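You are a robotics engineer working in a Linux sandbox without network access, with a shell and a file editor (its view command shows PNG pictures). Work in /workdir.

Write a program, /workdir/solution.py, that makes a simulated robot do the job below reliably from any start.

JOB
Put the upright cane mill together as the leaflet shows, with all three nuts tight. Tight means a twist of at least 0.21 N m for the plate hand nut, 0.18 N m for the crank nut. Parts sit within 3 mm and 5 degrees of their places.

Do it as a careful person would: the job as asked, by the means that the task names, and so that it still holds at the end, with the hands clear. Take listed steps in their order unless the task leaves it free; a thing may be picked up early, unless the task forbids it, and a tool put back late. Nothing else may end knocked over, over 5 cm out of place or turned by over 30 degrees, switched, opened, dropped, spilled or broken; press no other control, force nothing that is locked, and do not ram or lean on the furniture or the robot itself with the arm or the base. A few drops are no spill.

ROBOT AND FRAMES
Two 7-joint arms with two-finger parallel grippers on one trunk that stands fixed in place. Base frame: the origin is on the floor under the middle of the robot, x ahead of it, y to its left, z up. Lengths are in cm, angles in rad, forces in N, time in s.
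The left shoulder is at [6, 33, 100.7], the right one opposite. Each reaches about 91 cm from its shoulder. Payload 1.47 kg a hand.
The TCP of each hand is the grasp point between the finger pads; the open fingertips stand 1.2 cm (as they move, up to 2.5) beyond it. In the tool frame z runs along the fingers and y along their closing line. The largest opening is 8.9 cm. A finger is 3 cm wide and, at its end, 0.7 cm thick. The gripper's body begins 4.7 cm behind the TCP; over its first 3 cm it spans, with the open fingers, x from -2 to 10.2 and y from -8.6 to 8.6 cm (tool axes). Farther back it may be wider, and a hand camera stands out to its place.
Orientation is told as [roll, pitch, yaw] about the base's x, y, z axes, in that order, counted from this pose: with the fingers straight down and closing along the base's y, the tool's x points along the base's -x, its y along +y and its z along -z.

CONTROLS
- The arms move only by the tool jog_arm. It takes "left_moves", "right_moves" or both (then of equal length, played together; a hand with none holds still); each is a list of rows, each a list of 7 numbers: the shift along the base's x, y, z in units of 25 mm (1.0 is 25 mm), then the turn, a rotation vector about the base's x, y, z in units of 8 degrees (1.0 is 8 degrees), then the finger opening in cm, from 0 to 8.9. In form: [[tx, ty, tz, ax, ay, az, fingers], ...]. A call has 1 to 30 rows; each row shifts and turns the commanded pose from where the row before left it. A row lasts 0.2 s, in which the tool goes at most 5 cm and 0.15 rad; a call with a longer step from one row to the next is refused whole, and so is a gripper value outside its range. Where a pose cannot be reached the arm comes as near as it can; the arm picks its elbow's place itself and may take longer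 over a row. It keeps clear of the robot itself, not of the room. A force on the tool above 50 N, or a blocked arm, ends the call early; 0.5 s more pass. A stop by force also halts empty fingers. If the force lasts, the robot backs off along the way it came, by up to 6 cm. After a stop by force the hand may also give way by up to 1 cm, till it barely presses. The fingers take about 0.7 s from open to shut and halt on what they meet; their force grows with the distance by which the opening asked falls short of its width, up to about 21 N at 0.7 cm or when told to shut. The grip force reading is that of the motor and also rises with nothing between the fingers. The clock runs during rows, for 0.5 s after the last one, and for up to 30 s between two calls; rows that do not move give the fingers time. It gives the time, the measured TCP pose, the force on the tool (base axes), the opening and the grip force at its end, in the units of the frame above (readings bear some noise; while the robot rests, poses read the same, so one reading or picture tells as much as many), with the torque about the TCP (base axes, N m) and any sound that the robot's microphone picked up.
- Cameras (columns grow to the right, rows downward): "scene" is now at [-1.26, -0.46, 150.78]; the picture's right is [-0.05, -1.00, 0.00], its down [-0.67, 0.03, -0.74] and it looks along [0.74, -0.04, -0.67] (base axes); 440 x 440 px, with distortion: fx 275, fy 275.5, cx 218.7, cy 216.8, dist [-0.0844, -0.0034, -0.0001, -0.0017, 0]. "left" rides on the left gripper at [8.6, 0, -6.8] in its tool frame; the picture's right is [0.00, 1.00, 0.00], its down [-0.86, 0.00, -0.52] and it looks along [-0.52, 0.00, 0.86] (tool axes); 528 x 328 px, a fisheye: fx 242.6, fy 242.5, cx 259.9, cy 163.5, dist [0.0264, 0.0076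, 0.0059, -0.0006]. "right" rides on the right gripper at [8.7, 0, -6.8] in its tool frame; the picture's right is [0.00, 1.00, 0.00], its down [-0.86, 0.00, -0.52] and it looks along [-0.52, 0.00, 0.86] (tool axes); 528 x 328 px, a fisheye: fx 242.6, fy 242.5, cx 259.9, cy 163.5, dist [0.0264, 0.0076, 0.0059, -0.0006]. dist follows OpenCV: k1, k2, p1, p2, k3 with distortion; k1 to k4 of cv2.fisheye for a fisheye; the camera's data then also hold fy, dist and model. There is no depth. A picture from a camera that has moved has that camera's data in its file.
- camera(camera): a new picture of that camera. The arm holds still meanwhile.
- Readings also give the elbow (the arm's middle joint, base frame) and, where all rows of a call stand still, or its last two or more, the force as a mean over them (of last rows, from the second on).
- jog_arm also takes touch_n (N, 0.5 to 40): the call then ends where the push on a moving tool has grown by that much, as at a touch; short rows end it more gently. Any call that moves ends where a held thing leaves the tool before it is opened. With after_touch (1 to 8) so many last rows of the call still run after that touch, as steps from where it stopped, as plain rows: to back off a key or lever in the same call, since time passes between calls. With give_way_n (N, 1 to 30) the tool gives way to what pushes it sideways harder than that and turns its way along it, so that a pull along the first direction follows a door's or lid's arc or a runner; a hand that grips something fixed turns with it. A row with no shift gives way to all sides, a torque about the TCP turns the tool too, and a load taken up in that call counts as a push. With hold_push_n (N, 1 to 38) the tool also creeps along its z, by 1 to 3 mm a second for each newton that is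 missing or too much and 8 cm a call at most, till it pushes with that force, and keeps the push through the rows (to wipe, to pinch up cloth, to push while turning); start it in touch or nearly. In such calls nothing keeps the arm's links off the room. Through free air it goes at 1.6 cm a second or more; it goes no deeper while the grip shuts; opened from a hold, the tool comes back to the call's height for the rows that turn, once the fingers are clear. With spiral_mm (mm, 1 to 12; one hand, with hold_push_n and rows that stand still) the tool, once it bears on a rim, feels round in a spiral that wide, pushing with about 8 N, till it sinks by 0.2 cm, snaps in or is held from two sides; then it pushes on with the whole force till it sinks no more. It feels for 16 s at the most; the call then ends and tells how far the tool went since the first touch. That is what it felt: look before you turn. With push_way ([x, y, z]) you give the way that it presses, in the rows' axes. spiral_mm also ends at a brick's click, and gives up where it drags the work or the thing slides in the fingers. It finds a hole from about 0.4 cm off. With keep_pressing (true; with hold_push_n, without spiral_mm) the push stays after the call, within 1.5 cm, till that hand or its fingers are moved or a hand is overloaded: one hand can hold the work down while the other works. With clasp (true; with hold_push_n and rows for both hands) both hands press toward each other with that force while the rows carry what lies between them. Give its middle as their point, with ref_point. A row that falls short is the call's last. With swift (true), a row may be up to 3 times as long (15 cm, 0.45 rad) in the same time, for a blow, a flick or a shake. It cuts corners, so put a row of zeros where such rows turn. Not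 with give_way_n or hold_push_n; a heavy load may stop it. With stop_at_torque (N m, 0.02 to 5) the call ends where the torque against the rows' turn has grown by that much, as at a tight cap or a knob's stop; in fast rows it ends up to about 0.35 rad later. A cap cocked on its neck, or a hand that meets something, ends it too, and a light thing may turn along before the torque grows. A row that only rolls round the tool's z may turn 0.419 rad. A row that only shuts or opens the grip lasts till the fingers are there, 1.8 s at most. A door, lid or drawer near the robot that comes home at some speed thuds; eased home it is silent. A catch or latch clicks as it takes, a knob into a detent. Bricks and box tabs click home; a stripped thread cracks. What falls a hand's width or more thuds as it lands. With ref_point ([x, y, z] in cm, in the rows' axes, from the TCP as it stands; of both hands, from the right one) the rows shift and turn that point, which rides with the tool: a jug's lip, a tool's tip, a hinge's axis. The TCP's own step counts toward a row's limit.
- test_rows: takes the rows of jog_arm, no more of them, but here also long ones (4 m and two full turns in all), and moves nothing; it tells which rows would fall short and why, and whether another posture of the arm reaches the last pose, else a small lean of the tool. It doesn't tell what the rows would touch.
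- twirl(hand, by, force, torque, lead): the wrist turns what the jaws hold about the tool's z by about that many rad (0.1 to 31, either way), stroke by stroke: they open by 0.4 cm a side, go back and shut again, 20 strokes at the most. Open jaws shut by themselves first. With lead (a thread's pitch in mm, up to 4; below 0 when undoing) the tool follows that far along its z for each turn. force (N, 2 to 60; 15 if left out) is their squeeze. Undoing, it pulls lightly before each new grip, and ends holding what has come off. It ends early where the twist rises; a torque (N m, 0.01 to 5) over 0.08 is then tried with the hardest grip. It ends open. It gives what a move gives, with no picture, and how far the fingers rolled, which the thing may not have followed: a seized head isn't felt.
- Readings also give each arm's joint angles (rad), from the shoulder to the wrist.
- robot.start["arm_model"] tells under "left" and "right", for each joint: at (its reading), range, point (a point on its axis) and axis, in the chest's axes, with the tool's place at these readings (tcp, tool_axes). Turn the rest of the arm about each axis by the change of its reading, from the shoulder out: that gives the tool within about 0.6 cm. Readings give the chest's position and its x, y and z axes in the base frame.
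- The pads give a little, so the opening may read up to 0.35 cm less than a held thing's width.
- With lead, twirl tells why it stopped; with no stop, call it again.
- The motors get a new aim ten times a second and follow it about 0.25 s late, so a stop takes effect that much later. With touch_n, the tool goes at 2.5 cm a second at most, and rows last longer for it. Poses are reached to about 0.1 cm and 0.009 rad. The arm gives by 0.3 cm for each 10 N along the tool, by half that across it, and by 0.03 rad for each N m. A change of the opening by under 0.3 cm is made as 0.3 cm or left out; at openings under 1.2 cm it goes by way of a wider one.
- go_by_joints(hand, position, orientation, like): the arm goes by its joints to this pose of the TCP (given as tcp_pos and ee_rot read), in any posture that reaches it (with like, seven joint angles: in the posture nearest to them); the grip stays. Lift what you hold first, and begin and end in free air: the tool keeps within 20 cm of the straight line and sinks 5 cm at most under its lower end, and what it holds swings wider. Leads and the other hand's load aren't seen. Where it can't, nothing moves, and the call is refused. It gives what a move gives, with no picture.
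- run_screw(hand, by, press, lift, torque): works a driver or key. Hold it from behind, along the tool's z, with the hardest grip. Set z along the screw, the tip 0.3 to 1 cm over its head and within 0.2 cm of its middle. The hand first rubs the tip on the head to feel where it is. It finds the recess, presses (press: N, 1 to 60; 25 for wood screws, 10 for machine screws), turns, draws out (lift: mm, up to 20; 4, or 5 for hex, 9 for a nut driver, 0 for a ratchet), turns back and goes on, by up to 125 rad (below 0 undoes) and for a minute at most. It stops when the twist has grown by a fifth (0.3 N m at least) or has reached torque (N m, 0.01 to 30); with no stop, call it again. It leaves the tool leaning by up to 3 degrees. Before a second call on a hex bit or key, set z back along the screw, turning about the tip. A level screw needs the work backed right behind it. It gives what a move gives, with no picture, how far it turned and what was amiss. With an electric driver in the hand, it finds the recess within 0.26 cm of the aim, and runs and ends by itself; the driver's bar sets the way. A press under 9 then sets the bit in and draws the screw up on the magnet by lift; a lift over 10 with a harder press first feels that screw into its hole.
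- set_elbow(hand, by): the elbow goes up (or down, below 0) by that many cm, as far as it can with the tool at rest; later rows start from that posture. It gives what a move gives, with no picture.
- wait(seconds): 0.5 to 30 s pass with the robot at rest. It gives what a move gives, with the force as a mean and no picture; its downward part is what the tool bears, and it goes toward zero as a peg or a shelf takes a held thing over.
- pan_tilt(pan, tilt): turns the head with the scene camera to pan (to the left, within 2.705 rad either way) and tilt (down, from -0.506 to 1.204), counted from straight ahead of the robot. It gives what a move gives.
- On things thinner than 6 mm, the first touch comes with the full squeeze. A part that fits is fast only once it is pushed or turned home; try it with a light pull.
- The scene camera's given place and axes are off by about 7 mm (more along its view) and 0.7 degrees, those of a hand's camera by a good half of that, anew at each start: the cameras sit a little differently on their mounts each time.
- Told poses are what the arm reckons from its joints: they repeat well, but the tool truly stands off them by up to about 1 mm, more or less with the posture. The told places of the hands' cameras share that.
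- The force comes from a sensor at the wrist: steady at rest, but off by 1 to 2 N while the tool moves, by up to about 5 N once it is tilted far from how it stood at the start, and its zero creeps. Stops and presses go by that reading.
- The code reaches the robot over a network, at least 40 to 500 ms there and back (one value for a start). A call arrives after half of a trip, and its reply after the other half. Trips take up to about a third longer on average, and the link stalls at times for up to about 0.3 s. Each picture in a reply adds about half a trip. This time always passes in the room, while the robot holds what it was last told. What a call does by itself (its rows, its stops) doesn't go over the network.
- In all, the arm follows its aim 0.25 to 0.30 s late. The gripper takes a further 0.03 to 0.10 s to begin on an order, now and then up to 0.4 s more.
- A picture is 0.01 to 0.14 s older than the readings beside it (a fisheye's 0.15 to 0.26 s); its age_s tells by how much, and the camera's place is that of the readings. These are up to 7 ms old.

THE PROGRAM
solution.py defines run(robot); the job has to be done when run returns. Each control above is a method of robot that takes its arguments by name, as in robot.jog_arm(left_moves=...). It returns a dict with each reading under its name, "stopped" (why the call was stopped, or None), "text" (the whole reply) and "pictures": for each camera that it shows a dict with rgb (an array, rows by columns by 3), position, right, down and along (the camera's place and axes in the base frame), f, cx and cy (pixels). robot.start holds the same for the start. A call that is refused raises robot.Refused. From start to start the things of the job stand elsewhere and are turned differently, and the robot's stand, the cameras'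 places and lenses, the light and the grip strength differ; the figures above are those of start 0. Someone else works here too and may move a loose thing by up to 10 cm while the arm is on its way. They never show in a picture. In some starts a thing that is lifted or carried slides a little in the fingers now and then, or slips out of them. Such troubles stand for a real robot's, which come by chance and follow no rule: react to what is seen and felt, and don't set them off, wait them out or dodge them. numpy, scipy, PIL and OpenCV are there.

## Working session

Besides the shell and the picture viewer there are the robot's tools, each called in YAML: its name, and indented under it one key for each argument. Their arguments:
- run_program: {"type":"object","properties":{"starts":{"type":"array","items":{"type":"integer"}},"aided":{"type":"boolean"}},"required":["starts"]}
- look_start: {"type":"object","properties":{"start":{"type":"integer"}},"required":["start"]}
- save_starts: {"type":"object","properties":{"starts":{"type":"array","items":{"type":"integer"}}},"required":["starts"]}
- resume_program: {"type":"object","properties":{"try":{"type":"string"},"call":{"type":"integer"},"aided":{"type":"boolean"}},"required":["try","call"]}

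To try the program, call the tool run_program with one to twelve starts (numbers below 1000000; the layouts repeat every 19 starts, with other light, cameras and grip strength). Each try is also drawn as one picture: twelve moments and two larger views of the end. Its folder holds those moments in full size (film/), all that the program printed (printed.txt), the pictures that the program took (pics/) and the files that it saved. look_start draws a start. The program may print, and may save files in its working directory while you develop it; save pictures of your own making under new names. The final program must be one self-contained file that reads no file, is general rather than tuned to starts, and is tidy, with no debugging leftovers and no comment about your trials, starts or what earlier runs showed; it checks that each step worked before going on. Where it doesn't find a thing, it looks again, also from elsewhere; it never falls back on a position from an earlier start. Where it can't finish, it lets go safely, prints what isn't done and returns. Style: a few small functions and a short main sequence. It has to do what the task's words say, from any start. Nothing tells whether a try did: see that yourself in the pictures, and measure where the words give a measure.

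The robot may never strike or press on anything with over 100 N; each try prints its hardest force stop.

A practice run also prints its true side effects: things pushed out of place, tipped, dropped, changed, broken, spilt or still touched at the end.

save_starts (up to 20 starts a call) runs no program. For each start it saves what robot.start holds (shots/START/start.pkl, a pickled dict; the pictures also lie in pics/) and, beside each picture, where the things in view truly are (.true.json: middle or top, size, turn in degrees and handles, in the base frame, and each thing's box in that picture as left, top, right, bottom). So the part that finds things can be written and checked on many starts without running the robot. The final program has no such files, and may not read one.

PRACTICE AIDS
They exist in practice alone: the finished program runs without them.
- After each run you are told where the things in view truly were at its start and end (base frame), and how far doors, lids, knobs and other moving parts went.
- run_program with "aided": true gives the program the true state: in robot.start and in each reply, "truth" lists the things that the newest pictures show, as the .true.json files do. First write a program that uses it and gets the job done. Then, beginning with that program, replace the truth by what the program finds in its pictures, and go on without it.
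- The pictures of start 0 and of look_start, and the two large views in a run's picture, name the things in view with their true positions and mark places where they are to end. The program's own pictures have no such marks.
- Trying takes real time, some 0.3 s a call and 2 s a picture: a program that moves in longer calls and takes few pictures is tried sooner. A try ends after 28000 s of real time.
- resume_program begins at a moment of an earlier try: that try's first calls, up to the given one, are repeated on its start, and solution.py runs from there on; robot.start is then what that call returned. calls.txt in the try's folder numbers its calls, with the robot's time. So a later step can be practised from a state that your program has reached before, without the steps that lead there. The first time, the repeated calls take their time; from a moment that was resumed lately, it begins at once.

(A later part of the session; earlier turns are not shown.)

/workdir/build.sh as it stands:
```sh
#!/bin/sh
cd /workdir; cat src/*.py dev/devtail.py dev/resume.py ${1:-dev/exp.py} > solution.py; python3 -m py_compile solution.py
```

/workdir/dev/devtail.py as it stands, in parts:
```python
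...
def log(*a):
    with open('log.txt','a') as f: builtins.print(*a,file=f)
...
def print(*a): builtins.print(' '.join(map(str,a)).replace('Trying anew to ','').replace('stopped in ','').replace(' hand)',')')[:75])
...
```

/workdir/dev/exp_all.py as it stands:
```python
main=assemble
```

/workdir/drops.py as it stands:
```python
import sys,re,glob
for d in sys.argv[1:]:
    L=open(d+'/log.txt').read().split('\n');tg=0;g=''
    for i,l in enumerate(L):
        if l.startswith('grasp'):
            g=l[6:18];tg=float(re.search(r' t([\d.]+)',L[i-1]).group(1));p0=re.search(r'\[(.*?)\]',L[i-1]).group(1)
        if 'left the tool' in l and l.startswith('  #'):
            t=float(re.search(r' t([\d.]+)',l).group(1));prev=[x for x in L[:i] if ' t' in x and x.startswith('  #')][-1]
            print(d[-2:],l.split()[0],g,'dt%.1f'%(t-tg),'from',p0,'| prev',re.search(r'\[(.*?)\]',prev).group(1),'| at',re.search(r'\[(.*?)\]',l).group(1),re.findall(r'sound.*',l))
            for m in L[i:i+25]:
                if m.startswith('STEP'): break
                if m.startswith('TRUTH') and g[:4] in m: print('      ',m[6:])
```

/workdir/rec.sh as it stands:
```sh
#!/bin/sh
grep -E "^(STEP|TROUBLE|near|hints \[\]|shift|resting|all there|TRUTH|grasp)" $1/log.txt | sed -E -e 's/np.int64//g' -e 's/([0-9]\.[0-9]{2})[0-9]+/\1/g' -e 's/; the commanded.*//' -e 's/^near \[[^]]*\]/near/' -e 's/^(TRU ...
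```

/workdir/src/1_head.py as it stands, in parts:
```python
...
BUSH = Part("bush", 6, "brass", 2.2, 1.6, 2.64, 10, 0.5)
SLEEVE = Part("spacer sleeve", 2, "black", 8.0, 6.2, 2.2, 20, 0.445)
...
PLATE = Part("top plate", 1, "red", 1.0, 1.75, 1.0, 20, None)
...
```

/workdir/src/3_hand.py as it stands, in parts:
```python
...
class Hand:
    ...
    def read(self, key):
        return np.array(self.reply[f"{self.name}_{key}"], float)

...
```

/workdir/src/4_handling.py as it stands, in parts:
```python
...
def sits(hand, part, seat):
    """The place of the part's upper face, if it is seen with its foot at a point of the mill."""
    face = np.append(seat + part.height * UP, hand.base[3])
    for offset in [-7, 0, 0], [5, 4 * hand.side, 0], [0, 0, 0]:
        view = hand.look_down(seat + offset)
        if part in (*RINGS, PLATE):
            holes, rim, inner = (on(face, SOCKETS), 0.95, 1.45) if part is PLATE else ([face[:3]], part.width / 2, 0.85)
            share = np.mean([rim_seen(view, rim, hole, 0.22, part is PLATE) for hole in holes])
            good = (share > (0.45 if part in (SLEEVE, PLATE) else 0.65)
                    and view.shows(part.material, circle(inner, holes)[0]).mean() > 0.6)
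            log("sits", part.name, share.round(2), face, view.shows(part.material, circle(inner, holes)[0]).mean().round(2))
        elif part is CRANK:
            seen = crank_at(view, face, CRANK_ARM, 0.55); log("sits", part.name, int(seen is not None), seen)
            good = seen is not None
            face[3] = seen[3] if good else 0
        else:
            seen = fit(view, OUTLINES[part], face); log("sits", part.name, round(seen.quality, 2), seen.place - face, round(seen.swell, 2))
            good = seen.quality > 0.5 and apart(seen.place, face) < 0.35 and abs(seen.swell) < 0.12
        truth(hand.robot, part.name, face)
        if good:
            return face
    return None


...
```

```bash
cd /workdir && python3 - <<'E'
p='src/4_handling.py';s=open(p).read()
s=s.replace("(0.45 if part in (SLEEVE, PLATE) else 0.65)","(0.65 if part is BUSH else 0.45)")
open(p,'w').write(s)
E
./build.sh dev/exp_all.py
cat > dev/st5.py <<'E'
import glob,re,sys
for d in sorted(sum([glob.glob(f'runs/{p}_*') for p in sys.argv[1:]],[])):
    T=open(d+'/log.txt').read()
    for blk in T.split('STEP ')[1:]:
        s=re.findall(r'#(\d+) camera.*\nsits (spacer sleeve|top plate|plate hand nut|crank nut) ([\d.]+) \[.*?\] ([\d.]+)(?:\nTRUTH.*?(\[.*?\]) \S+ (\d+))?',blk)
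        if s and (len(s)>1 or float(s[0][2])<0.6): print(d[5:],s[0][1],[(x[0],x[2],x[3]) for x in s],s[0][4:])
E
python3 dev/st5.py 027 033 034 | sed "s/'//g"
```

```text
027_start29 spacer sleeve [(327, 0.58, 0.86)] ([70.0, -10.9, 81.4], 0)
027_start37 spacer sleeve [(284, 0.58, 0.88)] ([70.1, 4.8, 81.4], 0)
027_start37 plate hand nut [(446, 0.71, 0.15), (449, 0.29, 0.1), (452, 0.71, 0.0)] (, )
027_start37 plate hand nut [(506, 0.75, 0.17), (509, 0.38, 0.11), (512, 0.75, 0.0)] (, )
027_start37 plate hand nut [(546, 0.58, 0.2), (549, 0.42, 0.05), (552, 0.79, 0.0)] (, )
027_start37 plate hand nut [(586, 0.42, 0.14), (589, 0.29, 0.15), (592, 0.67, 0.0)] (, )
027_start37 plate hand nut [(626, 0.67, 0.17), (629, 0.38, 0.07), (632, 0.62, 0.0)] (, )
027_start37 plate hand nut [(666, 0.54, 0.2), (669, 0.54, 0.06), (672, 0.58, 0.0)] (, )
027_start37 plate hand nut [(706, 0.58, 0.21), (709, 0.38, 0.15), (712, 0.62, 0.0)] (, )
027_start37 plate hand nut [(746, 0.71, 0.11), (749, 0.38, 0.15), (752, 0.67, 0.0)] (, )
027_start37 plate hand nut [(786, 0.54, 0.24), (789, 0.5, 0.13), (792, 0.75, 0.0)] (, )
027_start40 spacer sleeve [(374, 0.42, 0.02), (377, 0.33, 0.04), (380, 0.0, 0.0)] (, )
027_start40 spacer sleeve [(453, 0.5, 0.0), (456, 0.25, 0.04), (459, 0.04, 0.0)] (, )
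027_start40 spacer sleeve [(491, 0.42, 0.0), (494, 0.29, 0.03), (497, 0.0, 0.0), (539, 0.67, 0.86)] (, )
027_start40 spacer sleeve [(565, 0.46, 0.02), (568, 0.25, 0.06), (571, 0.04, 0.0)] (, )
027_start40 spacer sleeve [(623, 0.33, 0.0), (626, 0.25, 0.05), (629, 0.12, 0.0)] (, )
027_start40 spacer sleeve [(663, 0.42, 0.01), (666, 0.25, 0.02), (669, 0.12, 0.0)] (, )
027_start40 spacer sleeve [(703, 0.33, 0.0), (706, 0.25, 0.06), (709, 0.04, 0.0)] (, )
027_start40 spacer sleeve [(743, 0.38, 0.01), (746, 0.25, 0.04), (749, 0.04, 0.0)] (, )
027_start40 spacer sleeve [(783, 0.38, 0.01), (786, 0.29, 0.05), (789, 0.0, 0.0)] (, )
027_start40 spacer sleeve [(823, 0.38, 0.02), (826, 0.25, 0.04), (829, 0.0, 0.0)] (, )
027_start40 spacer sleeve [(863, 0.33, 0.03), (866, 0.29, 0.07), (869, 0.08, 0.0)] (, )
027_start40 spacer sleeve [(903, 0.42, 0.05), (906, 0.29, 0.04), (909, 0.04, 0.0)] (, )
027_start41 spacer sleeve [(327, 0.58, 0.05), (330, 0.38, 0.07), (333, 0.25, 0.0)] (, )
027_start41 spacer sleeve [(363, 0.67, 0.06), (366, 0.38, 0.06), (369, 0.29, 0.0), (411, 0.79, 0.84)] (, )
027_start41 spacer sleeve [(437, 0.46, 0.07), (440, 0.33, 0.06), (443, 0.08, 0.0)] (, )
027_start41 spacer sleeve [(496, 0.42, 0.05), (499, 0.29, 0.04), (502, 0.04, 0.0)] (, )
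027_start41 spacer sleeve [(536, 0.42, 0.06), (539, 0.29, 0.04), (542, 0.08, 0.0)] (, )
027_start41 spacer sleeve [(576, 0.33, 0.07), (579, 0.42, 0.06), (582, 0.08, 0.0)] (, )
027_start41 spacer sleeve [(616, 0.5, 0.05), (619, 0.33, 0.04), (622, 0.08, 0.0)] (, )
027_start41 spacer sleeve [(656, 0.25, 0.03), (659, 0.38, 0.06), (662, 0.08, 0.0)] (, )
027_start41 spacer sleeve [(696, 0.38, 0.05), (699, 0.38, 0.05), (702, 0.08, 0.0)] (, )
027_start41 spacer sleeve [(736, 0.25, 0.06), (739, 0.33, 0.06), (742, 0.08, 0.0)] (, )
027_start41 spacer sleeve [(776, 0.25, 0.05), (779, 0.29, 0.04), (782, 0.08, 0.0)] (, )
027_start44 top plate [(344, 0.51, 0.98)] ([69.0, -3.1, 86.9], 0)
027_start44 plate hand nut [(594, 0.54, 0.14), (597, 0.71, 0.03), (600, 0.29, 0.0)] (, )
027_start44 plate hand nut [(634, 0.62, 0.13), (637, 0.46, 0.01), (640, 0.33, 0.0)] (, )
027_start44 plate hand nut [(674, 0.62, 0.13), (677, 0.71, 0.01), (680, 0.46, 0.0)] (, )
027_start44 plate hand nut [(714, 0.62, 0.15), (717, 0.62, 0.04), (720, 0.33, 0.0)] (, )
027_start44 plate hand nut [(775, 0.67, 0.1), (778, 0.71, 0.04), (781, 0.58, 0.0)] (, )
027_start44 plate hand nut [(836, 0.67, 0.13), (839, 0.67, 0.03), (842, 0.38, 0.0)] (, )
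027_start44 plate hand nut [(897, 0.5, 0.15), (900, 0.67, 0.03), (903, 0.38, 0.0)] (, )
027_start44 plate hand nut [(958, 0.71, 0.13), (961, 0.58, 0.0), (964, 0.42, 0.0)] (, )
027_start44 plate hand nut [(1022, 0.5, 0.09), (1025, 0.58, 0.03), (1028, 0.5, 0.0)] (, )
027_start46 spacer sleeve [(302, 0.58, 0.83)] ([70.0, 4.7, 81.4], 0)
027_start46 top plate [(359, 0.53, 0.98)] ([69.0, -3.1, 86.9], 0)
027_start50 spacer sleeve [(278, 0.38, 0.03), (281, 0.42, 0.07), (284, 0.58, 0.0)] (, )
027_start50 spacer sleeve [(338, 0.33, 0.03), (341, 0.33, 0.07), (344, 0.5, 0.0)] (, )
027_start50 spacer sleeve [(397, 0.42, 0.04), (400, 0.54, 0.06), (403, 0.5, 0.0)] (, )
027_start50 spacer sleeve [(437, 0.38, 0.03), (440, 0.42, 0.06), (443, 0.38, 0.0)] (, )
027_start50 spacer sleeve [(477, 0.58, 0.04), (480, 0.38, 0.06), (483, 0.25, 0.0)] (, )
027_start50 spacer sleeve [(517, 0.42, 0.05), (520, 0.38, 0.09), (523, 0.42, 0.0)] (, )
027_start50 spacer sleeve [(557, 0.29, 0.05), (560, 0.71, 0.08), (563, 0.42, 0.0)] (, )
027_start50 spacer sleeve [(597, 0.38, 0.01), (600, 0.54, 0.05), (603, 0.58, 0.0)] (, )
027_start50 spacer sleeve [(637, 0.42, 0.05), (640, 0.33, 0.09), (643, 0.58, 0.0)] (, )
027_start52 top plate [(345, 0.36, 0.98), (348, 0.79, 0.92)] ([69.0, -3.0, 86.9], 0)
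033_start29 top plate [(573, 0.36, 0.97), (576, 0.69, 0.97)] ([69.0, -3.1, 86.9], 0)
033_start37 spacer sleeve [(288, 0.58, 0.89)] ([70.0, 4.8, 81.4], 0)
033_start37 top plate [(340, 0.43, 0.0), (343, 0.35, 0.0), (346, 0.21, 0.0), (379, 0.85, 0.97)] (, )
033_start40 plate hand nut [(533, 0.33, 0.14), (536, 0.21, 0.2), (539, 0.29, 0.0), (573, 0.88, 1.0)] (, )
033_start50 spacer sleeve [(364, 0.42, 0.04), (367, 0.38, 0.03), (370, 0.42, 0.0), (474, 0.79, 0.85)] (, )
033_start54 top plate [(343, 0.57, 0.98)] ([69.0, -3.1, 86.9], 0)
033_start55 spacer sleeve [(275, 0.29, 0.05), (278, 0.29, 0.04), (281, 0.0, 0.0), (386, 0.83, 0.81)] (, )
033_start55 top plate [(451, 0.57, 0.98)] ([69.0, -3.1, 86.9], 0)
033_start57 spacer sleeve [(307, 0.38, 0.05), (310, 0.5, 0.06), (313, 0.08, 0.09), (352, 0.88, 0.88)] (, )
033_start57 top plate [(384, 0.47, 0.98)] ([68.9, -2.9, 86.9], 3)
033_start57 plate hand nut [(490, 0.54, 0.19), (493, 0.29, 0.09), (496, 0.33, 0.0), (603, 0.83, 1.0)] (, )
033_start58 spacer sleeve [(391, 0.42, 0.02), (394, 0.46, 0.07), (397, 0.29, 0.0), (502, 0.83, 0.83)] (, )
033_start58 top plate [(558, 0.24, 0.0), (561, 0.35, 0.0), (564, 0.18, 0.0), (594, 0.68, 0.98)] (, )
033_start59 top plate [(415, 0.49, 0.97)] ([68.9, -3.0, 86.9], 0)
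034_start37 spacer sleeve [(422, 0.5, 0.88)] ([70.0, 4.8, 81.4], 0)
034_start40 top plate [(352, 0.56, 0.98)] ([69.0, -3.0, 86.9], 0)
034_start55 top plate [(367, 0.56, 0.98)] ([69.0, -3.1, 86.9], 0)
034_start55 crank nut [(827, 0.04, 0.03), (830, 0.17, 0.53), (833, 0.75, 0.0), (873, 1.0, 1.0)] (, )
```

run_program:
  starts: [60,61,62,63,64,65,66,67,68,69,70,71]
  aided: true

```text
start 60: the program ran to its end; ended at 2217 s after 1001 calls; force stops 0; side effects: none; picture: runs/036_start60/film.png
truly, at the start (base frame, cm): brass bush middle [57.0, -16.9, 75.1], turned -64.0 degrees; brass bush middle [54.9, -22.2, 75.1], turned -121.0 degrees; brass bush middle [52.5, -32.4, 75.1], turned -93.0 degrees; brass bush middle [59.9, -23.5, 75.1], turned -113.0 degrees; brass bush middle [74.8, -32.3, 75.1], turned -82.0 degrees; brass bush middle [58.2, -34.5, 75.1], turned -85.0 degrees; driving roller middle [71.0, 37.5, 81.7], turned -90.0 degrees; side roller middle [71.0, 29.0, 79.9], turned -90.0 degrees; side roller middle [71.0, 20.5, 79.9], turned -90.0 degrees; cane guide middle [71.1, 14.2, 78.6], turned -90.0 degrees; spacer sleeve middle [56.2, -44.2, 78.0], turned -67.0 degrees; spacer sleeve middle [73.1, -43.2, 78.0], turned -56.0 degrees; mill top plate middle [59.1, 19.6, 75.5], turned -83.0 degrees; mill crank middle [76.1, -23.3, 76.7], turned -101.0 degrees; plate hand nut middle [69.3, -19.9, 74.9], turned -76.0 degrees; plate hand nut middle [67.3, -25.9, 74.9], turned -85.0 degrees
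truly, at the end (base frame, cm): brass bush middle [67.4, 0.8, 86.3], turned 15.0 degrees; brass bush middle [70.6, -3.1, 86.3], turned -145.0 degrees; brass bush middle [67.3, -6.9, 86.3], turned -55.0 degrees; driving roller middle [70.6, -3.1, 83.8], turned -96.0 degrees; side roller middle [67.3, -6.8, 82.0], turned -107.0 degrees; side roller middle [67.4, 0.8, 82.0], turned -99.0 degrees; cane guide middle [66.8, -3.0, 79.7], turned -90.0 degrees; spacer sleeve middle [70.0, -10.9, 81.4], turned -49.0 degrees; spacer sleeve middle [70.0, 4.7, 81.4], turned -41.0 degrees; mill top plate middle [68.9, -3.1, 86.9], turned -90.0 degrees; mill crank middle [74.5, -3.1, 91.5], turned 0.0 degrees; plate hand nut middle [70.0, -10.8, 87.3], turned -56.0 degrees; plate hand nut middle [70.0, 4.8, 87.3], turned -85.0 degrees; crank nut middle [70.6, -3.1, 90.8], turned 137.0 degrees
fit the top plate: the top plate is not between the fingers
The mill is put together and its three nuts are tight.
DONE

start 61: the program ran to its end; ended at 2184 s after 1004 calls; force stops 0; side effects: none; picture: runs/036_start61/film.png
truly, at the start (base frame, cm): brass bush middle [54.4, -14.8, 75.1], turned -118.0 degrees; brass bush middle [54.5, -25.3, 75.1], turned -127.0 degrees; brass bush middle [56.2, -35.2, 75.1], turned -87.0 degrees; brass bush middle [59.9, -12.7, 75.1], turned -83.0 degrees; brass bush middle [61.4, -27.4, 75.1], turned -92.0 degrees; brass bush middle [61.0, -33.2, 75.1], turned -80.0 degrees; driving roller middle [71.0, 37.5, 81.7], turned -90.0 degrees; side roller middle [71.0, 29.0, 79.9], turned -90.0 degrees; side roller middle [71.0, 20.5, 79.9], turned -90.0 degrees; cane guide middle [71.1, 14.2, 78.6], turned -90.0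 degrees; spacer sleeve middle [52.2, -45.9, 78.0], turned -94.0 degrees; spacer sleeve middle [70.9, -35.6, 78.0], turned -101.0 degrees; mill top plate middle [58.3, 24.5, 75.5], turned -92.0 degrees; mill crank middle [76.7, -31.3, 76.7], turned -83.0 degrees; plate hand nut middle [70.4, -19.4, 74.9], turned -63.0 degrees; plate hand nut middle [71.1, -29.2, 74.9], turned -111.0 degrees
truly, at the end (base frame, cm): brass bush middle [67.3, -6.8, 86.3], turned -34.0 degrees; brass bush middle [67.5, 0.8, 86.3], turned 18.0 degrees; brass bush middle [70.6, -3.0, 86.3], turned -74.0 degrees; driving roller middle [70.6, -3.0, 83.8], turned -96.0 degrees; side roller middle [67.3, -6.8, 82.0], turned -106.0 degrees; side roller middle [67.5, 0.9, 82.0], turned -100.0 degrees; cane guide middle [66.8, -3.0, 79.7], turned -90.0 degrees; spacer sleeve middle [70.0, -10.8, 81.4], turned -77.0 degrees; spacer sleeve middle [70.0, 4.8, 81.4], turned -90.0 degrees; mill top plate middle [68.9, -3.0, 86.9], turned -90.0 degrees; mill crank middle [74.4, -3.0, 91.5], turned 0.0 degrees; plate hand nut middle [70.0, -10.8, 87.3], turned -49.0 degrees; plate hand nut middle [70.0, 4.8, 87.3], turned -67.0 degrees; crank nut middle [70.6, -3.0, 90.8], turned 139.0 degrees
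The mill is put together and its three nuts are tight.
DONE

start 62: the program ran to its end; ended at 2252 s after 1090 calls; force stops 0; side effects: none; picture: runs/036_start62/film.png
truly, at the start (base frame, cm): brass bush middle [57.0, -9.8, 75.1], turned -117.0 degrees; brass bush middle [51.9, -30.1, 75.1], turned -90.0 degrees; brass bush middle [56.6, -26.2, 75.1], turned -92.0 degrees; brass bush middle [62.7, -23.1, 75.1], turned -95.0 degrees; brass bush middle [58.7, -18.0, 75.1], turned -68.0 degrees; brass bush middle [64.0, -31.7, 75.1], turned -66.0 degrees; driving roller middle [71.0, 37.5, 81.7], turned -90.0 degrees; side roller middle [71.0, 29.0, 79.9], turned -90.0 degrees; side roller middle [71.0, 20.5, 79.9], turned -90.0 degrees; cane guide middle [71.1, 14.2, 78.6], turned -90.0 degrees; spacer sleeve middle [58.1, -41.3, 78.0], turned -101.0 degrees; spacer sleeve middle [56.7, -32.8, 78.0], turned -64.0 degrees; mill top plate middle [56.7, 20.2, 75.5], turned -90.0 degrees; mill crank middle [75.3, -26.9, 76.7], turned -81.0 degrees; plate hand nut middle [70.6, -18.3, 74.9], turned -90.0 degrees; plate hand nut middle [69.3, -25.5, 74.9], turned -122.0 degrees
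truly, at the end (base frame, cm): brass bush middle [70.6, -3.0, 86.3], turned -90.0 degrees; brass bush middle [67.3, -6.8, 86.3], turned 154.0 degrees; brass bush middle [67.5, 0.9, 86.3], turned 11.0 degrees; driving roller middle [70.6, -3.1, 83.8], turned -96.0 degrees; side roller middle [67.3, -6.8, 82.0], turned -81.0 degrees; side roller middle [67.5, 0.9, 82.0], turned -75.0 degrees; cane guide middle [66.8, -3.0, 79.7], turned -90.0 degrees; spacer sleeve middle [70.0, -10.8, 81.4], turned -95.0 degrees; spacer sleeve middle [69.9, 4.8, 81.4], turned -50.0 degrees; mill top plate middle [69.0, -3.0, 86.9], turned -90.0 degrees; mill crank middle [74.5, -3.0, 91.5], turned 0.0 degrees; plate hand nut middle [70.0, -10.8, 87.3], turned -89.0 degrees; plate hand nut middle [70.0, 4.8, 87.3], turned -69.0 degrees; crank nut middle [70.6, -3.1, 90.8], turned 134.0 degrees
fit the top plate: row 7 (left): the held thing left the tool; the commande
fit the bush: the bush is no longer where it was
fit the bush: row 6 (right): the held thing left the tool; the commanded po
The mill is put together and its three nuts are tight.
DONE

start 63: the program ran to its end; ended at 2079 s after 1021 calls; force stops 0; side effects: none; picture: runs/036_start63/film.png
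truly, at the start (base frame, cm): brass bush middle [58.4, -16.1, 75.1], turned -80.0 degrees; brass bush middle [55.5, -23.7, 75.1], turned -108.0 degrees; brass bush middle [53.1, -36.8, 75.1], turned -75.0 degrees; brass bush middle [65.1, -19.5, 75.1], turned -98.0 degrees; brass bush middle [63.1, -25.1, 75.1], turned -108.0 degrees; brass bush middle [59.0, -37.4, 75.1], turned -77.0 degrees; driving roller middle [71.0, 37.5, 81.7], turned -90.0 degrees; side roller middle [71.0, 29.0, 79.9], turned -90.0 degrees; side roller middle [71.0, 20.5, 79.9], turned -90.0 degrees; cane guide middle [71.1, 14.2, 78.6], turned -90.0 degrees; spacer sleeve middle [53.0, -42.3, 78.0], turned -98.0 degrees; spacer sleeve middle [72.1, -42.9, 78.0], turned -94.0 degrees; mill top plate middle [58.9, 18.2, 75.5], turned -66.0 degrees; mill crank middle [82.7, -28.6, 76.7], turned -78.0 degrees; plate hand nut middle [82.6, -20.0, 74.9], turned -92.0 degrees; plate hand nut middle [74.2, -33.5, 74.9], turned -107.0 degrees
truly, at the end (base frame, cm): brass bush middle [67.4, 0.9, 86.3], turned -5.0 degrees; brass bush middle [70.6, -3.0, 86.3], turned -55.0 degrees; brass bush middle [67.3, -6.8, 86.3], turned 44.0 degrees; driving roller middle [70.6, -3.0, 83.8], turned -97.0 degrees; side roller middle [67.3, -6.8, 82.0], turned -104.0 degrees; side roller middle [67.5, 0.9, 82.0], turned -99.0 degrees; cane guide middle [66.8, -3.0, 79.7], turned -90.0 degrees; spacer sleeve middle [70.0, -10.8, 81.4], turned -82.0 degrees; spacer sleeve middle [70.0, 4.8, 81.4], turned -78.0 degrees; mill top plate middle [68.9, -3.0, 86.9], turned -90.0 degrees; mill crank middle [74.4, -3.0, 91.5], turned 0.0 degrees; plate hand nut middle [70.0, -10.8, 87.3], turned -32.0 degrees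; plate hand nut middle [70.0, 4.8, 87.3], turned -70.0 degrees; crank nut middle [70.6, -3.0, 90.8], turned 113.0 degrees
fit the bush: the bush is no longer where it was
The mill is put together and its three nuts are tight.
DONE

start 64: the program ran to its end; ended at 2035 s after 1000 calls; force stops 0; side effects: none; picture: runs/036_start64/film.png
truly, at the start (base frame, cm): brass bush middle [54.4, -18.3, 75.1], turned -109.0 degrees; brass bush middle [53.4, -29.8, 75.1], turned -89.0 degrees; brass bush middle [52.2, -36.8, 75.1], turned -85.0 degrees; brass bush middle [58.3, -24.1, 75.1], turned -64.0 degrees; brass bush middle [64.4, -23.6, 75.1], turned -124.0 degrees; brass bush middle [58.6, -35.1, 75.1], turned -108.0 degrees; driving roller middle [71.0, 37.5, 81.7], turned -90.0 degrees; side roller middle [71.0, 29.0, 79.9], turned -90.0 degrees; side roller middle [71.0, 20.5, 79.9], turned -90.0 degrees; cane guide middle [71.1, 14.2, 78.6], turned -90.0 degrees; spacer sleeve middle [52.6, -43.5, 78.0], turned -89.0 degrees; spacer sleeve middle [64.2, -36.6, 78.0], turned -98.0 degrees; mill top plate middle [60.1, 24.9, 75.5], turned -99.0 degrees; mill crank middle [78.7, -27.7, 76.7], turned -106.0 degrees; plate hand nut middle [71.9, -20.0, 74.9], turned -87.0 degrees; plate hand nut middle [72.7, -27.9, 74.9], turned -105.0 degrees
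truly, at the end (base frame, cm): brass bush middle [67.4, 0.9, 86.3], turned -29.0 degrees; brass bush middle [67.3, -6.8, 86.3], turned -4.0 degrees; brass bush middle [70.7, -3.0, 86.3], turned -126.0 degrees; driving roller middle [70.7, -3.0, 83.8], turned -96.0 degrees; side roller middle [67.3, -6.7, 82.0], turned -107.0 degrees; side roller middle [67.4, 0.9, 82.0], turned -99.0 degrees; cane guide middle [66.8, -3.0, 79.7], turned -90.0 degrees; spacer sleeve middle [70.0, -10.8, 81.4], turned -70.0 degrees; spacer sleeve middle [69.9, 4.8, 81.4], turned -83.0 degrees; mill top plate middle [68.9, -3.0, 86.9], turned -90.0 degrees; mill crank middle [74.5, -3.0, 91.5], turned 0.0 degrees; plate hand nut middle [70.0, -10.8, 87.3], turned -75.0 degrees; plate hand nut middle [70.0, 4.8, 87.3], turned -67.0 degrees; crank nut middle [70.7, -3.0, 90.8], turned 132.0 degrees
The mill is put together and its three nuts are tight.
DONE

start 65: the program ran to its end; ended at 2280 s after 1067 calls; force stops 0; side effects: none; picture: runs/036_start65/film.png
truly, at the start (base frame, cm): brass bush middle [54.6, -16.4, 75.1], turned -106.0 degrees; brass bush middle [53.3, -26.9, 75.1], turned -58.0 degrees; brass bush middle [52.7, -35.0, 75.1], turned -82.0 degrees; brass bush middle [64.3, -21.7, 75.1], turned -85.0 degrees; brass bush middle [65.7, -28.6, 75.1], turned -91.0 degrees; brass bush middle [58.1, -36.6, 75.1], turned -60.0 degrees; driving roller middle [71.0, 37.5, 81.7], turned -90.0 degrees; side roller middle [71.0, 29.0, 79.9], turned -90.0 degrees; side roller middle [71.0, 20.5, 79.9], turned -90.0 degrees; cane guide middle [71.1, 14.2, 78.6], turned -90.0 degrees; spacer sleeve middle [63.9, -37.5, 78.0], turned -92.0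 degrees; spacer sleeve middle [64.8, -46.1, 78.0], turned -102.0 degrees; mill top plate middle [61.0, 25.1, 75.5], turned -80.0 degrees; mill crank middle [76.6, -27.5, 76.7], turned -82.0 degrees; plate hand nut middle [70.4, -19.6, 74.9], turned -108.0 degrees; plate hand nut middle [59.1, -27.3, 74.9], turned -56.0 degrees
truly, at the end (base frame, cm): brass bush middle [67.4, 0.9, 86.3], turned 32.0 degrees; brass bush middle [70.6, -3.0, 86.3], turned -90.0 degrees; brass bush middle [67.3, -6.8, 86.3], turned 10.0 degrees; driving roller middle [70.6, -3.0, 83.8], turned -96.0 degrees; side roller middle [67.3, -6.8, 82.0], turned -107.0 degrees; side roller middle [67.4, 0.9, 82.0], turned -74.0 degrees; cane guide middle [66.8, -3.0, 79.7], turned -90.0 degrees; spacer sleeve middle [70.1, 4.8, 81.4], turned -63.0 degrees; spacer sleeve middle [70.0, -10.8, 81.4], turned -89.0 degrees; mill top plate middle [68.9, -3.0, 86.9], turned -90.0 degrees; mill crank middle [74.5, -3.0, 91.5], turned 1.0 degrees; plate hand nut middle [70.0, -10.8, 87.3], turned -92.0 degrees; plate hand nut middle [70.0, 4.8, 87.3], turned -12.0 degrees; crank nut middle [70.6, -3.0, 90.8], turned 158.0 degrees
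fit the bush: row 7 (right): the held thing left the tool; the commanded po
fit the crank: row 7 (right): the held thing left the tool; the commanded p
The mill is put together and its three nuts are tight.
DONE

start 66: the program ran to its end; ended at 1879 s after 1026 calls; force stops 0; side effects: cm king on the floor; picture: runs/036_start66/film.png
truly, at the start (base frame, cm): brass bush middle [56.4, -13.5, 75.1], turned -115.0 degrees; brass bush middle [54.1, -21.0, 75.1], turned -113.0 degrees; brass bush middle [53.4, -28.7, 75.1], turned -84.0 degrees; brass bush middle [64.8, -23.3, 75.1], turned -99.0 degrees; brass bush middle [62.6, -29.3, 75.1], turned -89.0 degrees; brass bush middle [56.7, -34.1, 75.1], turned -96.0 degrees; driving roller middle [71.0, 37.5, 81.7], turned -90.0 degrees; side roller middle [71.0, 29.0, 79.9], turned -90.0 degrees; side roller middle [71.0, 20.5, 79.9], turned -90.0 degrees; cane guide middle [71.1, 14.2, 78.6], turned -90.0 degrees; spacer sleeve middle [68.1, -44.5, 78.0], turned -127.0 degrees; spacer sleeve middle [63.7, -35.7, 78.0], turned -84.0 degrees; mill top plate middle [56.1, 19.6, 75.5], turned -91.0 degrees; mill crank middle [76.7, -26.6, 76.7], turned -92.0 degrees; plate hand nut middle [62.3, -17.5, 74.9], turned -121.0 degrees; plate hand nut middle [71.8, -20.0, 74.9], turned -120.0 degrees
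truly, at the end (base frame, cm): brass bush middle [56.4, -13.5, 75.1], turned -115.0 degrees; brass bush middle [70.6, -3.0, 77.3], turned -108.0 degrees; brass bush middle [67.4, -6.9, 77.3], turned -72.0 degrees; brass bush middle [64.8, -23.3, 75.1], turned -99.0 degrees; brass bush middle [62.6, -29.3, 75.1], turned -89.0 degrees; brass bush middle [67.4, 0.9, 77.3], turned -95.0 degrees; driving roller middle [70.6, 47.0, 2.7], turned -82.0 degrees; side roller middle [71.0, 29.0, 79.9], turned -90.0 degrees; side roller middle [71.0, 20.5, 79.9], turned -90.0 degrees; cane guide middle [66.7, -3.0, 79.7], turned -90.0 degrees; spacer sleeve middle [68.1, -44.5, 78.0], turned -127.0 degrees; spacer sleeve middle [63.7, -35.7, 78.0], turned -84.0 degrees; mill top plate middle [56.1, 19.6, 75.5], turned -91.0 degrees; mill crank middle [76.7, -26.6, 76.7], turned -92.0 degrees; plate hand nut middle [62.3, -17.5, 74.9], turned -121.0 degrees; plate hand nut middle [71.8, -20.0, 74.9], turned -120.0 degrees
fit the bush: row 7 (right): the held thing left the tool; the commanded po
fit the bush: the bush is no longer where it was
fit the roller: row 7 (left): the held thing left the tool; the commanded p
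fit the roller: the roller that comes next is not to be seen
fit the roller: the roller that comes next is not to be seen
fit the roller: the roller that comes next is not to be seen
fit the roller: the roller that comes next is not to be seen
fit the roller: the roller that comes next is not to be seen
fit the roller: the roller that comes next is not to be seen
fit the roller: the roller that comes next is not to be seen
fit the roller: the roller that comes next is not to be seen
fit the roller: the roller that comes next is not to be seen
fit the roller: the roller that comes next is not to be seen
fit the roller: the roller that comes next is not to be seen
Stopped: cannot fit the roller. Not done: fit the roller, fit the roller, f
DONE

start 67: the program ran to its end; ended at 2552 s after 1123 calls; force stops 0; side effects: none; picture: runs/036_start67/film.png
truly, at the start (base frame, cm): brass bush middle [56.9, -20.2, 75.1], turned -61.0 degrees; brass bush middle [52.0, -24.2, 75.1], turned -93.0 degrees; brass bush middle [55.4, -33.7, 75.1], turned -88.0 degrees; brass bush middle [62.3, -19.8, 75.1], turned -89.0 degrees; brass bush middle [63.6, -25.6, 75.1], turned -105.0 degrees; brass bush middle [75.0, -37.3, 75.1], turned -59.0 degrees; driving roller middle [71.0, 37.5, 81.7], turned -90.0 degrees; side roller middle [71.0, 29.0, 79.9], turned -90.0 degrees; side roller middle [71.0, 20.5, 79.9], turned -90.0 degrees; cane guide middle [71.1, 14.2, 78.6], turned -90.0 degrees; spacer sleeve middle [68.0, -45.7, 78.0], turned -70.0 degrees; spacer sleeve middle [60.8, -38.4, 78.0], turned -65.0 degrees; mill top plate middle [58.1, 26.1, 75.5], turned -101.0 degrees; mill crank middle [83.0, -26.4, 76.7], turned -80.0 degrees; plate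 hand nut middle [59.4, -11.4, 74.9], turned -86.0 degrees; plate hand nut middle [70.4, -24.1, 74.9], turned -114.0 degrees
truly, at the end (base frame, cm): brass bush middle [67.5, 0.9, 86.3], turned -77.0 degrees; brass bush middle [67.3, -6.8, 86.3], turned -9.0 degrees; brass bush middle [70.7, -3.1, 86.3], turned -86.0 degrees; driving roller middle [70.7, -3.1, 83.8], turned -96.0 degrees; side roller middle [67.3, -6.8, 82.0], turned -108.0 degrees; side roller middle [67.5, 0.9, 82.0], turned -100.0 degrees; cane guide middle [66.8, -3.0, 79.7], turned -90.0 degrees; spacer sleeve middle [70.1, 4.8, 81.4], turned -40.0 degrees; spacer sleeve middle [69.9, -10.8, 81.4], turned -42.0 degrees; mill top plate middle [69.0, -3.0, 86.9], turned -90.0 degrees; mill crank middle [74.5, -3.0, 91.5], turned 1.0 degrees; plate hand nut middle [70.0, -10.8, 87.3], turned -18.0 degrees; plate hand nut middle [70.0, 4.8, 87.3], turned -75.0 degrees; crank nut middle [70.7, -3.1, 90.8], turned 144.0 degrees
fit the bush: row 7 (right): the held thing left the tool; the commanded po
fit the spacer sleeve: row 12 (right): the held thing left the tool; the co
The mill is put together and its three nuts are tight.
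DONE

start 68: the program ran to its end; ended at 2132 s after 993 calls; force stops 0; side effects: none; picture: runs/036_start68/film.png
truly, at the start (base frame, cm): brass bush middle [60.9, -17.6, 75.1], turned -67.0 degrees; brass bush middle [55.4, -23.2, 75.1], turned -120.0 degrees; brass bush middle [55.3, -36.0, 75.1], turned -100.0 degrees; brass bush middle [60.2, -22.4, 75.1], turned -84.0 degrees; brass bush middle [55.8, -30.7, 75.1], turned -114.0 degrees; brass bush middle [61.2, -35.7, 75.1], turned -112.0 degrees; driving roller middle [71.0, 37.5, 81.7], turned -90.0 degrees; side roller middle [71.0, 29.0, 79.9], turned -90.0 degrees; side roller middle [71.0, 20.5, 79.9], turned -90.0 degrees; cane guide middle [71.1, 14.2, 78.6], turned -90.0 degrees; spacer sleeve middle [53.4, -42.5, 78.0], turned -83.0 degrees; spacer sleeve middle [72.3, -37.5, 78.0], turned -70.0 degrees; mill top plate middle [57.0, 20.3, 75.5], turned -84.0 degrees; mill crank middle [82.4, -16.7, 76.7], turned -65.0 degrees; plate hand nut middle [66.8, -21.5, 74.9], turned -69.0 degrees; plate hand nut middle [74.0, -31.7, 74.9], turned -96.0 degrees
truly, at the end (base frame, cm): brass bush middle [67.4, 0.9, 86.3], turned 8.0 degrees; brass bush middle [70.7, -3.0, 86.3], turned -91.0 degrees; brass bush middle [67.3, -6.7, 86.3], turned 80.0 degrees; driving roller middle [70.7, -3.0, 83.8], turned -96.0 degrees; side roller middle [67.3, -6.8, 82.0], turned -108.0 degrees; side roller middle [67.5, 0.9, 82.0], turned -100.0 degrees; cane guide middle [66.8, -3.0, 79.7], turned -90.0 degrees; spacer sleeve middle [70.0, -10.8, 81.4], turned -56.0 degrees; spacer sleeve middle [70.0, 4.8, 81.4], turned -42.0 degrees; mill top plate middle [68.9, -2.9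, 86.9], turned -90.0 degrees; mill crank middle [74.5, -3.0, 91.5], turned 0.0 degrees; plate hand nut middle [70.0, -10.8, 87.3], turned -22.0 degrees; plate hand nut middle [70.0, 4.8, 87.3], turned -53.0 degrees; crank nut middle [70.7, -3.0, 90.8], turned 161.0 degrees
The mill is put together and its three nuts are tight.
DONE

start 69: the program ran to its end; ended at 2220 s after 1015 calls; force stops 0; side effects: none; picture: runs/036_start69/film.png
truly, at the start (base frame, cm): brass bush middle [60.3, -16.2, 75.1], turned -99.0 degrees; brass bush middle [52.7, -24.3, 75.1], turned -65.0 degrees; brass bush middle [54.9, -31.3, 75.1], turned -83.0 degrees; brass bush middle [58.3, -10.3, 75.1], turned -114.0 degrees; brass bush middle [67.2, -18.5, 75.1], turned -87.0 degrees; brass bush middle [59.7, -26.5, 75.1], turned -65.0 degrees; driving roller middle [71.0, 37.5, 81.7], turned -90.0 degrees; side roller middle [71.0, 29.0, 79.9], turned -90.0 degrees; side roller middle [71.0, 20.5, 79.9], turned -90.0 degrees; cane guide middle [71.1, 14.2, 78.6], turned -90.0 degrees; spacer sleeve middle [67.8, -45.2, 78.0], turned -118.0 degrees; spacer sleeve middle [61.6, -44.3, 78.0], turned -63.0 degrees; mill top plate middle [55.8, 16.2, 75.5], turned -98.0 degrees; mill crank middle [77.4, -16.8, 76.7], turned -91.0 degrees; plate hand nut middle [77.1, -26.3, 74.9], turned -90.0 degrees; plate hand nut middle [66.3, -32.4, 74.9], turned -127.0 degrees
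truly, at the end (base frame, cm): brass bush middle [67.3, -6.7, 86.3], turned -22.0 degrees; brass bush middle [70.7, -3.0, 86.3], turned -93.0 degrees; brass bush middle [67.5, 0.9, 86.3], turned -66.0 degrees; driving roller middle [70.7, -3.1, 83.8], turned -95.0 degrees; side roller middle [67.3, -6.8, 82.0], turned -109.0 degrees; side roller middle [67.5, 0.9, 82.0], turned -102.0 degrees; cane guide middle [66.7, -3.0, 79.7], turned -90.0 degrees; spacer sleeve middle [70.0, 4.8, 81.4], turned -91.0 degrees; spacer sleeve middle [69.9, -10.8, 81.4], turned -54.0 degrees; mill top plate middle [69.0, -3.0, 86.9], turned -91.0 degrees; mill crank middle [74.5, -3.0, 91.5], turned 1.0 degrees; plate hand nut middle [70.0, -10.8, 87.3], turned -124.0 degrees; plate hand nut middle [70.0, 4.8, 87.3], turned -81.0 degrees; crank nut middle [70.7, -3.1, 90.8], turned 150.0 degrees
fit the bush: row 4 (right): the held thing left the tool; the commanded po
The mill is put together and its three nuts are tight.
DONE

start 70: the program ran to its end; ended at 2688 s after 1268 calls; force stops 0; side effects: none; picture: runs/036_start70/film.png
truly, at the start (base frame, cm): brass bush middle [56.5, -19.2, 75.1], turned -92.0 degrees; brass bush middle [54.4, -30.5, 75.1], turned -82.0 degrees; brass bush middle [53.1, -37.0, 75.1], turned -79.0 degrees; brass bush middle [64.9, -22.0, 75.1], turned -106.0 degrees; brass bush middle [60.1, -27.4, 75.1], turned -75.0 degrees; brass bush middle [63.5, -34.7, 75.1], turned -90.0 degrees; driving roller middle [71.0, 37.5, 81.7], turned -90.0 degrees; side roller middle [71.0, 29.0, 79.9], turned -90.0 degrees; side roller middle [71.0, 20.5, 79.9], turned -90.0 degrees; cane guide middle [71.1, 14.2, 78.6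], turned -90.0 degrees; spacer sleeve middle [68.1, -42.8, 78.0], turned -59.0 degrees; spacer sleeve middle [60.3, -44.5, 78.0], turned -122.0 degrees; mill top plate middle [60.8, 25.0, 75.5], turned -98.0 degrees; mill crank middle [76.1, -25.6, 76.7], turned -98.0 degrees; plate hand nut middle [60.4, -13.0, 74.9], turned -94.0 degrees; plate hand nut middle [70.4, -21.2, 74.9], turned -102.0 degrees
truly, at the end (base frame, cm): brass bush middle [70.6, -3.0, 86.3], turned -90.0 degrees; brass bush middle [67.4, 0.9, 86.3], turned 0.0 degrees; brass bush middle [67.3, -6.8, 86.3], turned -26.0 degrees; driving roller middle [70.6, -3.1, 83.8], turned -95.0 degrees; side roller middle [67.3, -6.8, 82.0], turned -105.0 degrees; side roller middle [67.4, 0.9, 82.0], turned -101.0 degrees; cane guide middle [66.8, -3.0, 79.7], turned -90.0 degrees; spacer sleeve middle [70.0, -10.8, 81.4], turned -48.0 degrees; spacer sleeve middle [69.9, 4.8, 81.4], turned -99.0 degrees; mill top plate middle [69.0, -3.1, 86.9], turned -90.0 degrees; mill crank middle [74.4, -3.0, 91.5], turned 0.0 degrees; plate hand nut middle [70.0, -10.8, 87.3], turned -49.0 degrees; plate hand nut middle [70.0, 4.8, 87.3], turned -58.0 degrees; crank nut middle [70.6, -3.1, 90.8], turned -45.0 degrees
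fit the spacer sleeve: row 5 (right): the held thing left the tool; the com
fit the plate hand nut: the plate hand nut is no longer where it was
fit the crank: row 1 (right): the held thing left the tool; the commanded p
fit the crank nut: row 7 (right): the held thing left the tool; the command
fit the crank nut: row 6 (right): the held thing left the tool; the command
The mill is put together and its three nuts are tight.
DONE

start 71: the program ran to its end; ended at 2493 s after 1023 calls; force stops 0; side effects: none; picture: runs/036_start71/film.png
truly, at the start (base frame, cm): brass bush middle [61.6, -18.1, 75.1], turned -106.0 degrees; brass bush middle [56.3, -27.2, 75.1], turned -101.0 degrees; brass bush middle [58.2, -33.5, 75.1], turned -80.0 degrees; brass bush middle [53.2, -14.2, 75.1], turned -99.0 degrees; brass bush middle [61.0, -24.4, 75.1], turned -90.0 degrees; brass bush middle [63.7, -32.9, 75.1], turned -93.0 degrees; driving roller middle [71.0, 37.5, 81.7], turned -90.0 degrees; side roller middle [71.0, 29.0, 79.9], turned -90.0 degrees; side roller middle [71.0, 20.5, 79.9], turned -90.0 degrees; cane guide middle [71.1, 14.2, 78.6], turned -90.0 degrees; spacer sleeve middle [60.1, -47.1, 78.0], turned -122.0 degrees; spacer sleeve middle [69.6, -45.3, 78.0], turned -125.0 degrees; mill top plate middle [57.4, 25.8, 75.5], turned -92.0 degrees; mill crank middle [83.3, -26.8, 76.7], turned -90.0 degrees; plate hand nut middle [58.8, -12.8, 74.9], turned -101.0 degrees; plate hand nut middle [76.9, -26.3, 74.9], turned -105.0 degrees
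truly, at the end (base frame, cm): brass bush middle [67.3, -6.8, 86.3], turned 10.0 degrees; brass bush middle [70.7, -3.0, 86.3], turned -90.0 degrees; brass bush middle [67.5, 0.9, 86.3], turned -19.0 degrees; driving roller middle [70.7, -3.0, 83.8], turned -97.0 degrees; side roller middle [67.3, -6.7, 82.0], turned -107.0 degrees; side roller middle [67.5, 0.9, 82.0], turned -99.0 degrees; cane guide middle [66.8, -3.0, 79.7], turned -90.0 degrees; spacer sleeve middle [70.0, -10.8, 81.4], turned -94.0 degrees; spacer sleeve middle [70.0, 4.8, 81.4], turned -99.0 degrees; mill top plate middle [68.9, -3.0, 86.9], turned -90.0 degrees; mill crank middle [74.6, -3.0, 91.5], turned 0.0 degrees; plate hand nut middle [70.0, -10.8, 87.3], turned -43.0 degrees; plate hand nut middle [70.0, 4.8, 87.3], turned -70.0 degrees; crank nut middle [70.7, -3.0, 90.8], turned 86.0 degrees
The mill is put together and its three nuts are tight.
DONE
```

```bash
cd /workdir; cp -r src dev/src_v6; python3 drops.py runs/036_* | cut -c1-150; grep -n -A45 -m1 "STEP roller 0" runs/036_start66/log.txt | sed -e 's/; the commanded.*//' -e 's/ T\[[^]]*\]//' | tail -24 | cut -c1-220
```

```text
62 #335 top plate [5 dt1.9 from 54.88 21.08 78.1 | prev 54.88 21.08 78.1 | at 54.92 21.07 81.69 []
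62 #463 bush [ 62.69 dt8.9 from 62.27 -22.96 77.95 | prev 57.51 -7.28 81.49 | at 57.49 -7.27 93.39 []
65 #437 bush [ 54.53 dt7.5 from 54.08 -16.45 78.01 | prev 57.19 -16.42 84.54 | at 57.25 -8.0 84.47 []
65 #819 crank [ 57.7 dt1.8 from 59.69 -23.92 76.96 | prev 59.69 -23.92 76.96 | at 59.67 -23.95 80.51 []
66 #93 bush [ 53.23 dt2.1 from 52.81 -28.47 78.03 | prev 52.81 -28.47 78.03 | at 52.84 -28.38 81.61 []
66 #258 roller [70.9 dt4.1 from 70.17 37.47 85.92 | prev 70.12 37.42 89.09 | at 56.7 37.49 89.15 []
67 #65 bush [ 51.98 dt2.0 from 51.61 -24.35 78.09 | prev 51.61 -24.35 78.09 | at 51.59 -24.38 81.62 []
67 #372 spacer sleev dt7.0 from 60.01 -38.49 82.52 | prev 56.83 -38.51 85.98 | at 56.83 -9.15 86.06 []
69 #366 bush [ 67.22 dt10.1 from 66.86 -18.78 78.07 | prev 57.11 -3.04 84.57 | at 57.15 -3.12 91.0 []
70 #279 spacer sleev dt11.5 from 67.26 -42.67 82.57 | prev 56.85 4.55 92.0 | at 56.8 4.51 98.47 []
70 #850 crank [ 75.6 dt4.8 from 74.38 -29.2 79.51 | prev 64.4 -23.91 83.9 | at 64.42 -23.95 83.87 []
70 #949 crank nut [  dt9.9 from 76.59 -34.13 77.44 | prev 57.59 -3.72 80.93 | at 57.52 -3.74 94.21 []
70 #985 crank nut [5 dt1.7 from 56.82 -2.44 77.48 | prev 56.82 -2.44 77.48 | at 56.82 -2.45 80.55 []
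317-TROUBLE stopped in row 7 (left hand): the held thing left the tool
318-STEP roller 1 258
319-  #259 jog l t445.9 [56.7 37.49 89.14] [0.0 0.351 -3.14] F[-0.5 0.0 -0.5] w0.99 g0.1  heard: thud
320-  #260 jog l t447.6 [56.67 37.46 99.76] [0.0 0.353 -3.14] F[-0.4 0.0 0.1] w0.99 g0.0 
321-  #261 go_ l t449.9 [59.62 -3.08 99.5] [-0.002 0.541 3.142] F[-0.2 -0.1 0.1] w0.99 g0.1  q [0.637, 0.302, 0.04, 1.738, -0.522, 0.733, 1.0]
322-  #262 jog l t451.7 [59.59 -3.07 99.48] [0.0 0.541 -3.142] F[-0.3 -0.4 -0.2] w8.87 g0.0 
323-  #263 camera left
324-sits roller 0.12 [-0.43  0.06  0.    0.  ] 0.18
325-  #264 go_ l t453.7 [71.51 0.9 99.49] [-0.002 0.541 -3.142] F[-0.2 -0.2 0.0] w8.87 g0.0  q [0.581, 0.574, -0.093, 1.36, -0.307, 0.756, 0.693]
326-  #265 jog l t454.9 [71.5 0.9 99.48] [-0.002 0.539 -3.141] F[-0.3 -0.1 -0.2] w8.87 g0.0 
327-  #266 camera left
328-sits roller 0.15 [-0.07 -0.02  0.    0.  ] -0.15
329-  #267 go_ l t455.9 [66.6 -3.05 99.41] [-0.003 0.541 -3.14] F[-0.5 0.7 -0.3] w8.87 g0.0  q [0.691, 0.497, -0.108, 1.471, -0.37, 0.757, 0.827]
330-  #268 jog l t457.1 [66.52 -3.15 99.51] [-0.002 0.539 -3.142] F[-0.6 -0.2 -0.6] w8.87 g0.2 
331-  #269 camera left
332-sits roller 0.23 [0.1  0.11 0.   0.  ] -0.31
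333-  #270 go_ l t459.0 [51.48 17.85 99.47] [0.0 0.548 -3.142] F[-0.2 0.0 -0.2] w8.87 g0.0  q [0.864, -0.318, -0.48, 2.431, -0.656, 0.564, 0.853]
334-  #271 jog l t460.2 [51.5 17.84 99.47] [0.002 0.541 3.141] F[-0.5 0.0 0.0] w8.87 g0.0 
335-  #272 camera left
336-  #273 go_ l t463.6 [64.52 24.85 99.43] [0.002 0.543 -3.14] F[-0.3 -0.3 -0.4] w8.87 g0.0  q [0.112, 0.07, 0.038, 2.094, -0.182, 0.447, 0.293]
337-  #274 jog l t464.7 [64.51 24.93 99.47] [0.002 0.543 -3.14] F[-0.4 -0.2 0.0] w8.87 g0.1 
338-  #275 camera left
339-  #276 go_ l t468.8 [49.63 -1.09 99.4] [-0.002 0.538 -3.138] F[-0.4 0.0 -0.3] w8.87 g0.1  q [0.466, 0.023, 0.302, 2.086, -0.585, 0.719, 1.155]
340-  #277 jog l t470.7 [49.53 -1.15 99.42] [-0.002 0.537 3.14] F[-1.5 -0.3 -0.6] w8.87 g0.0 
```

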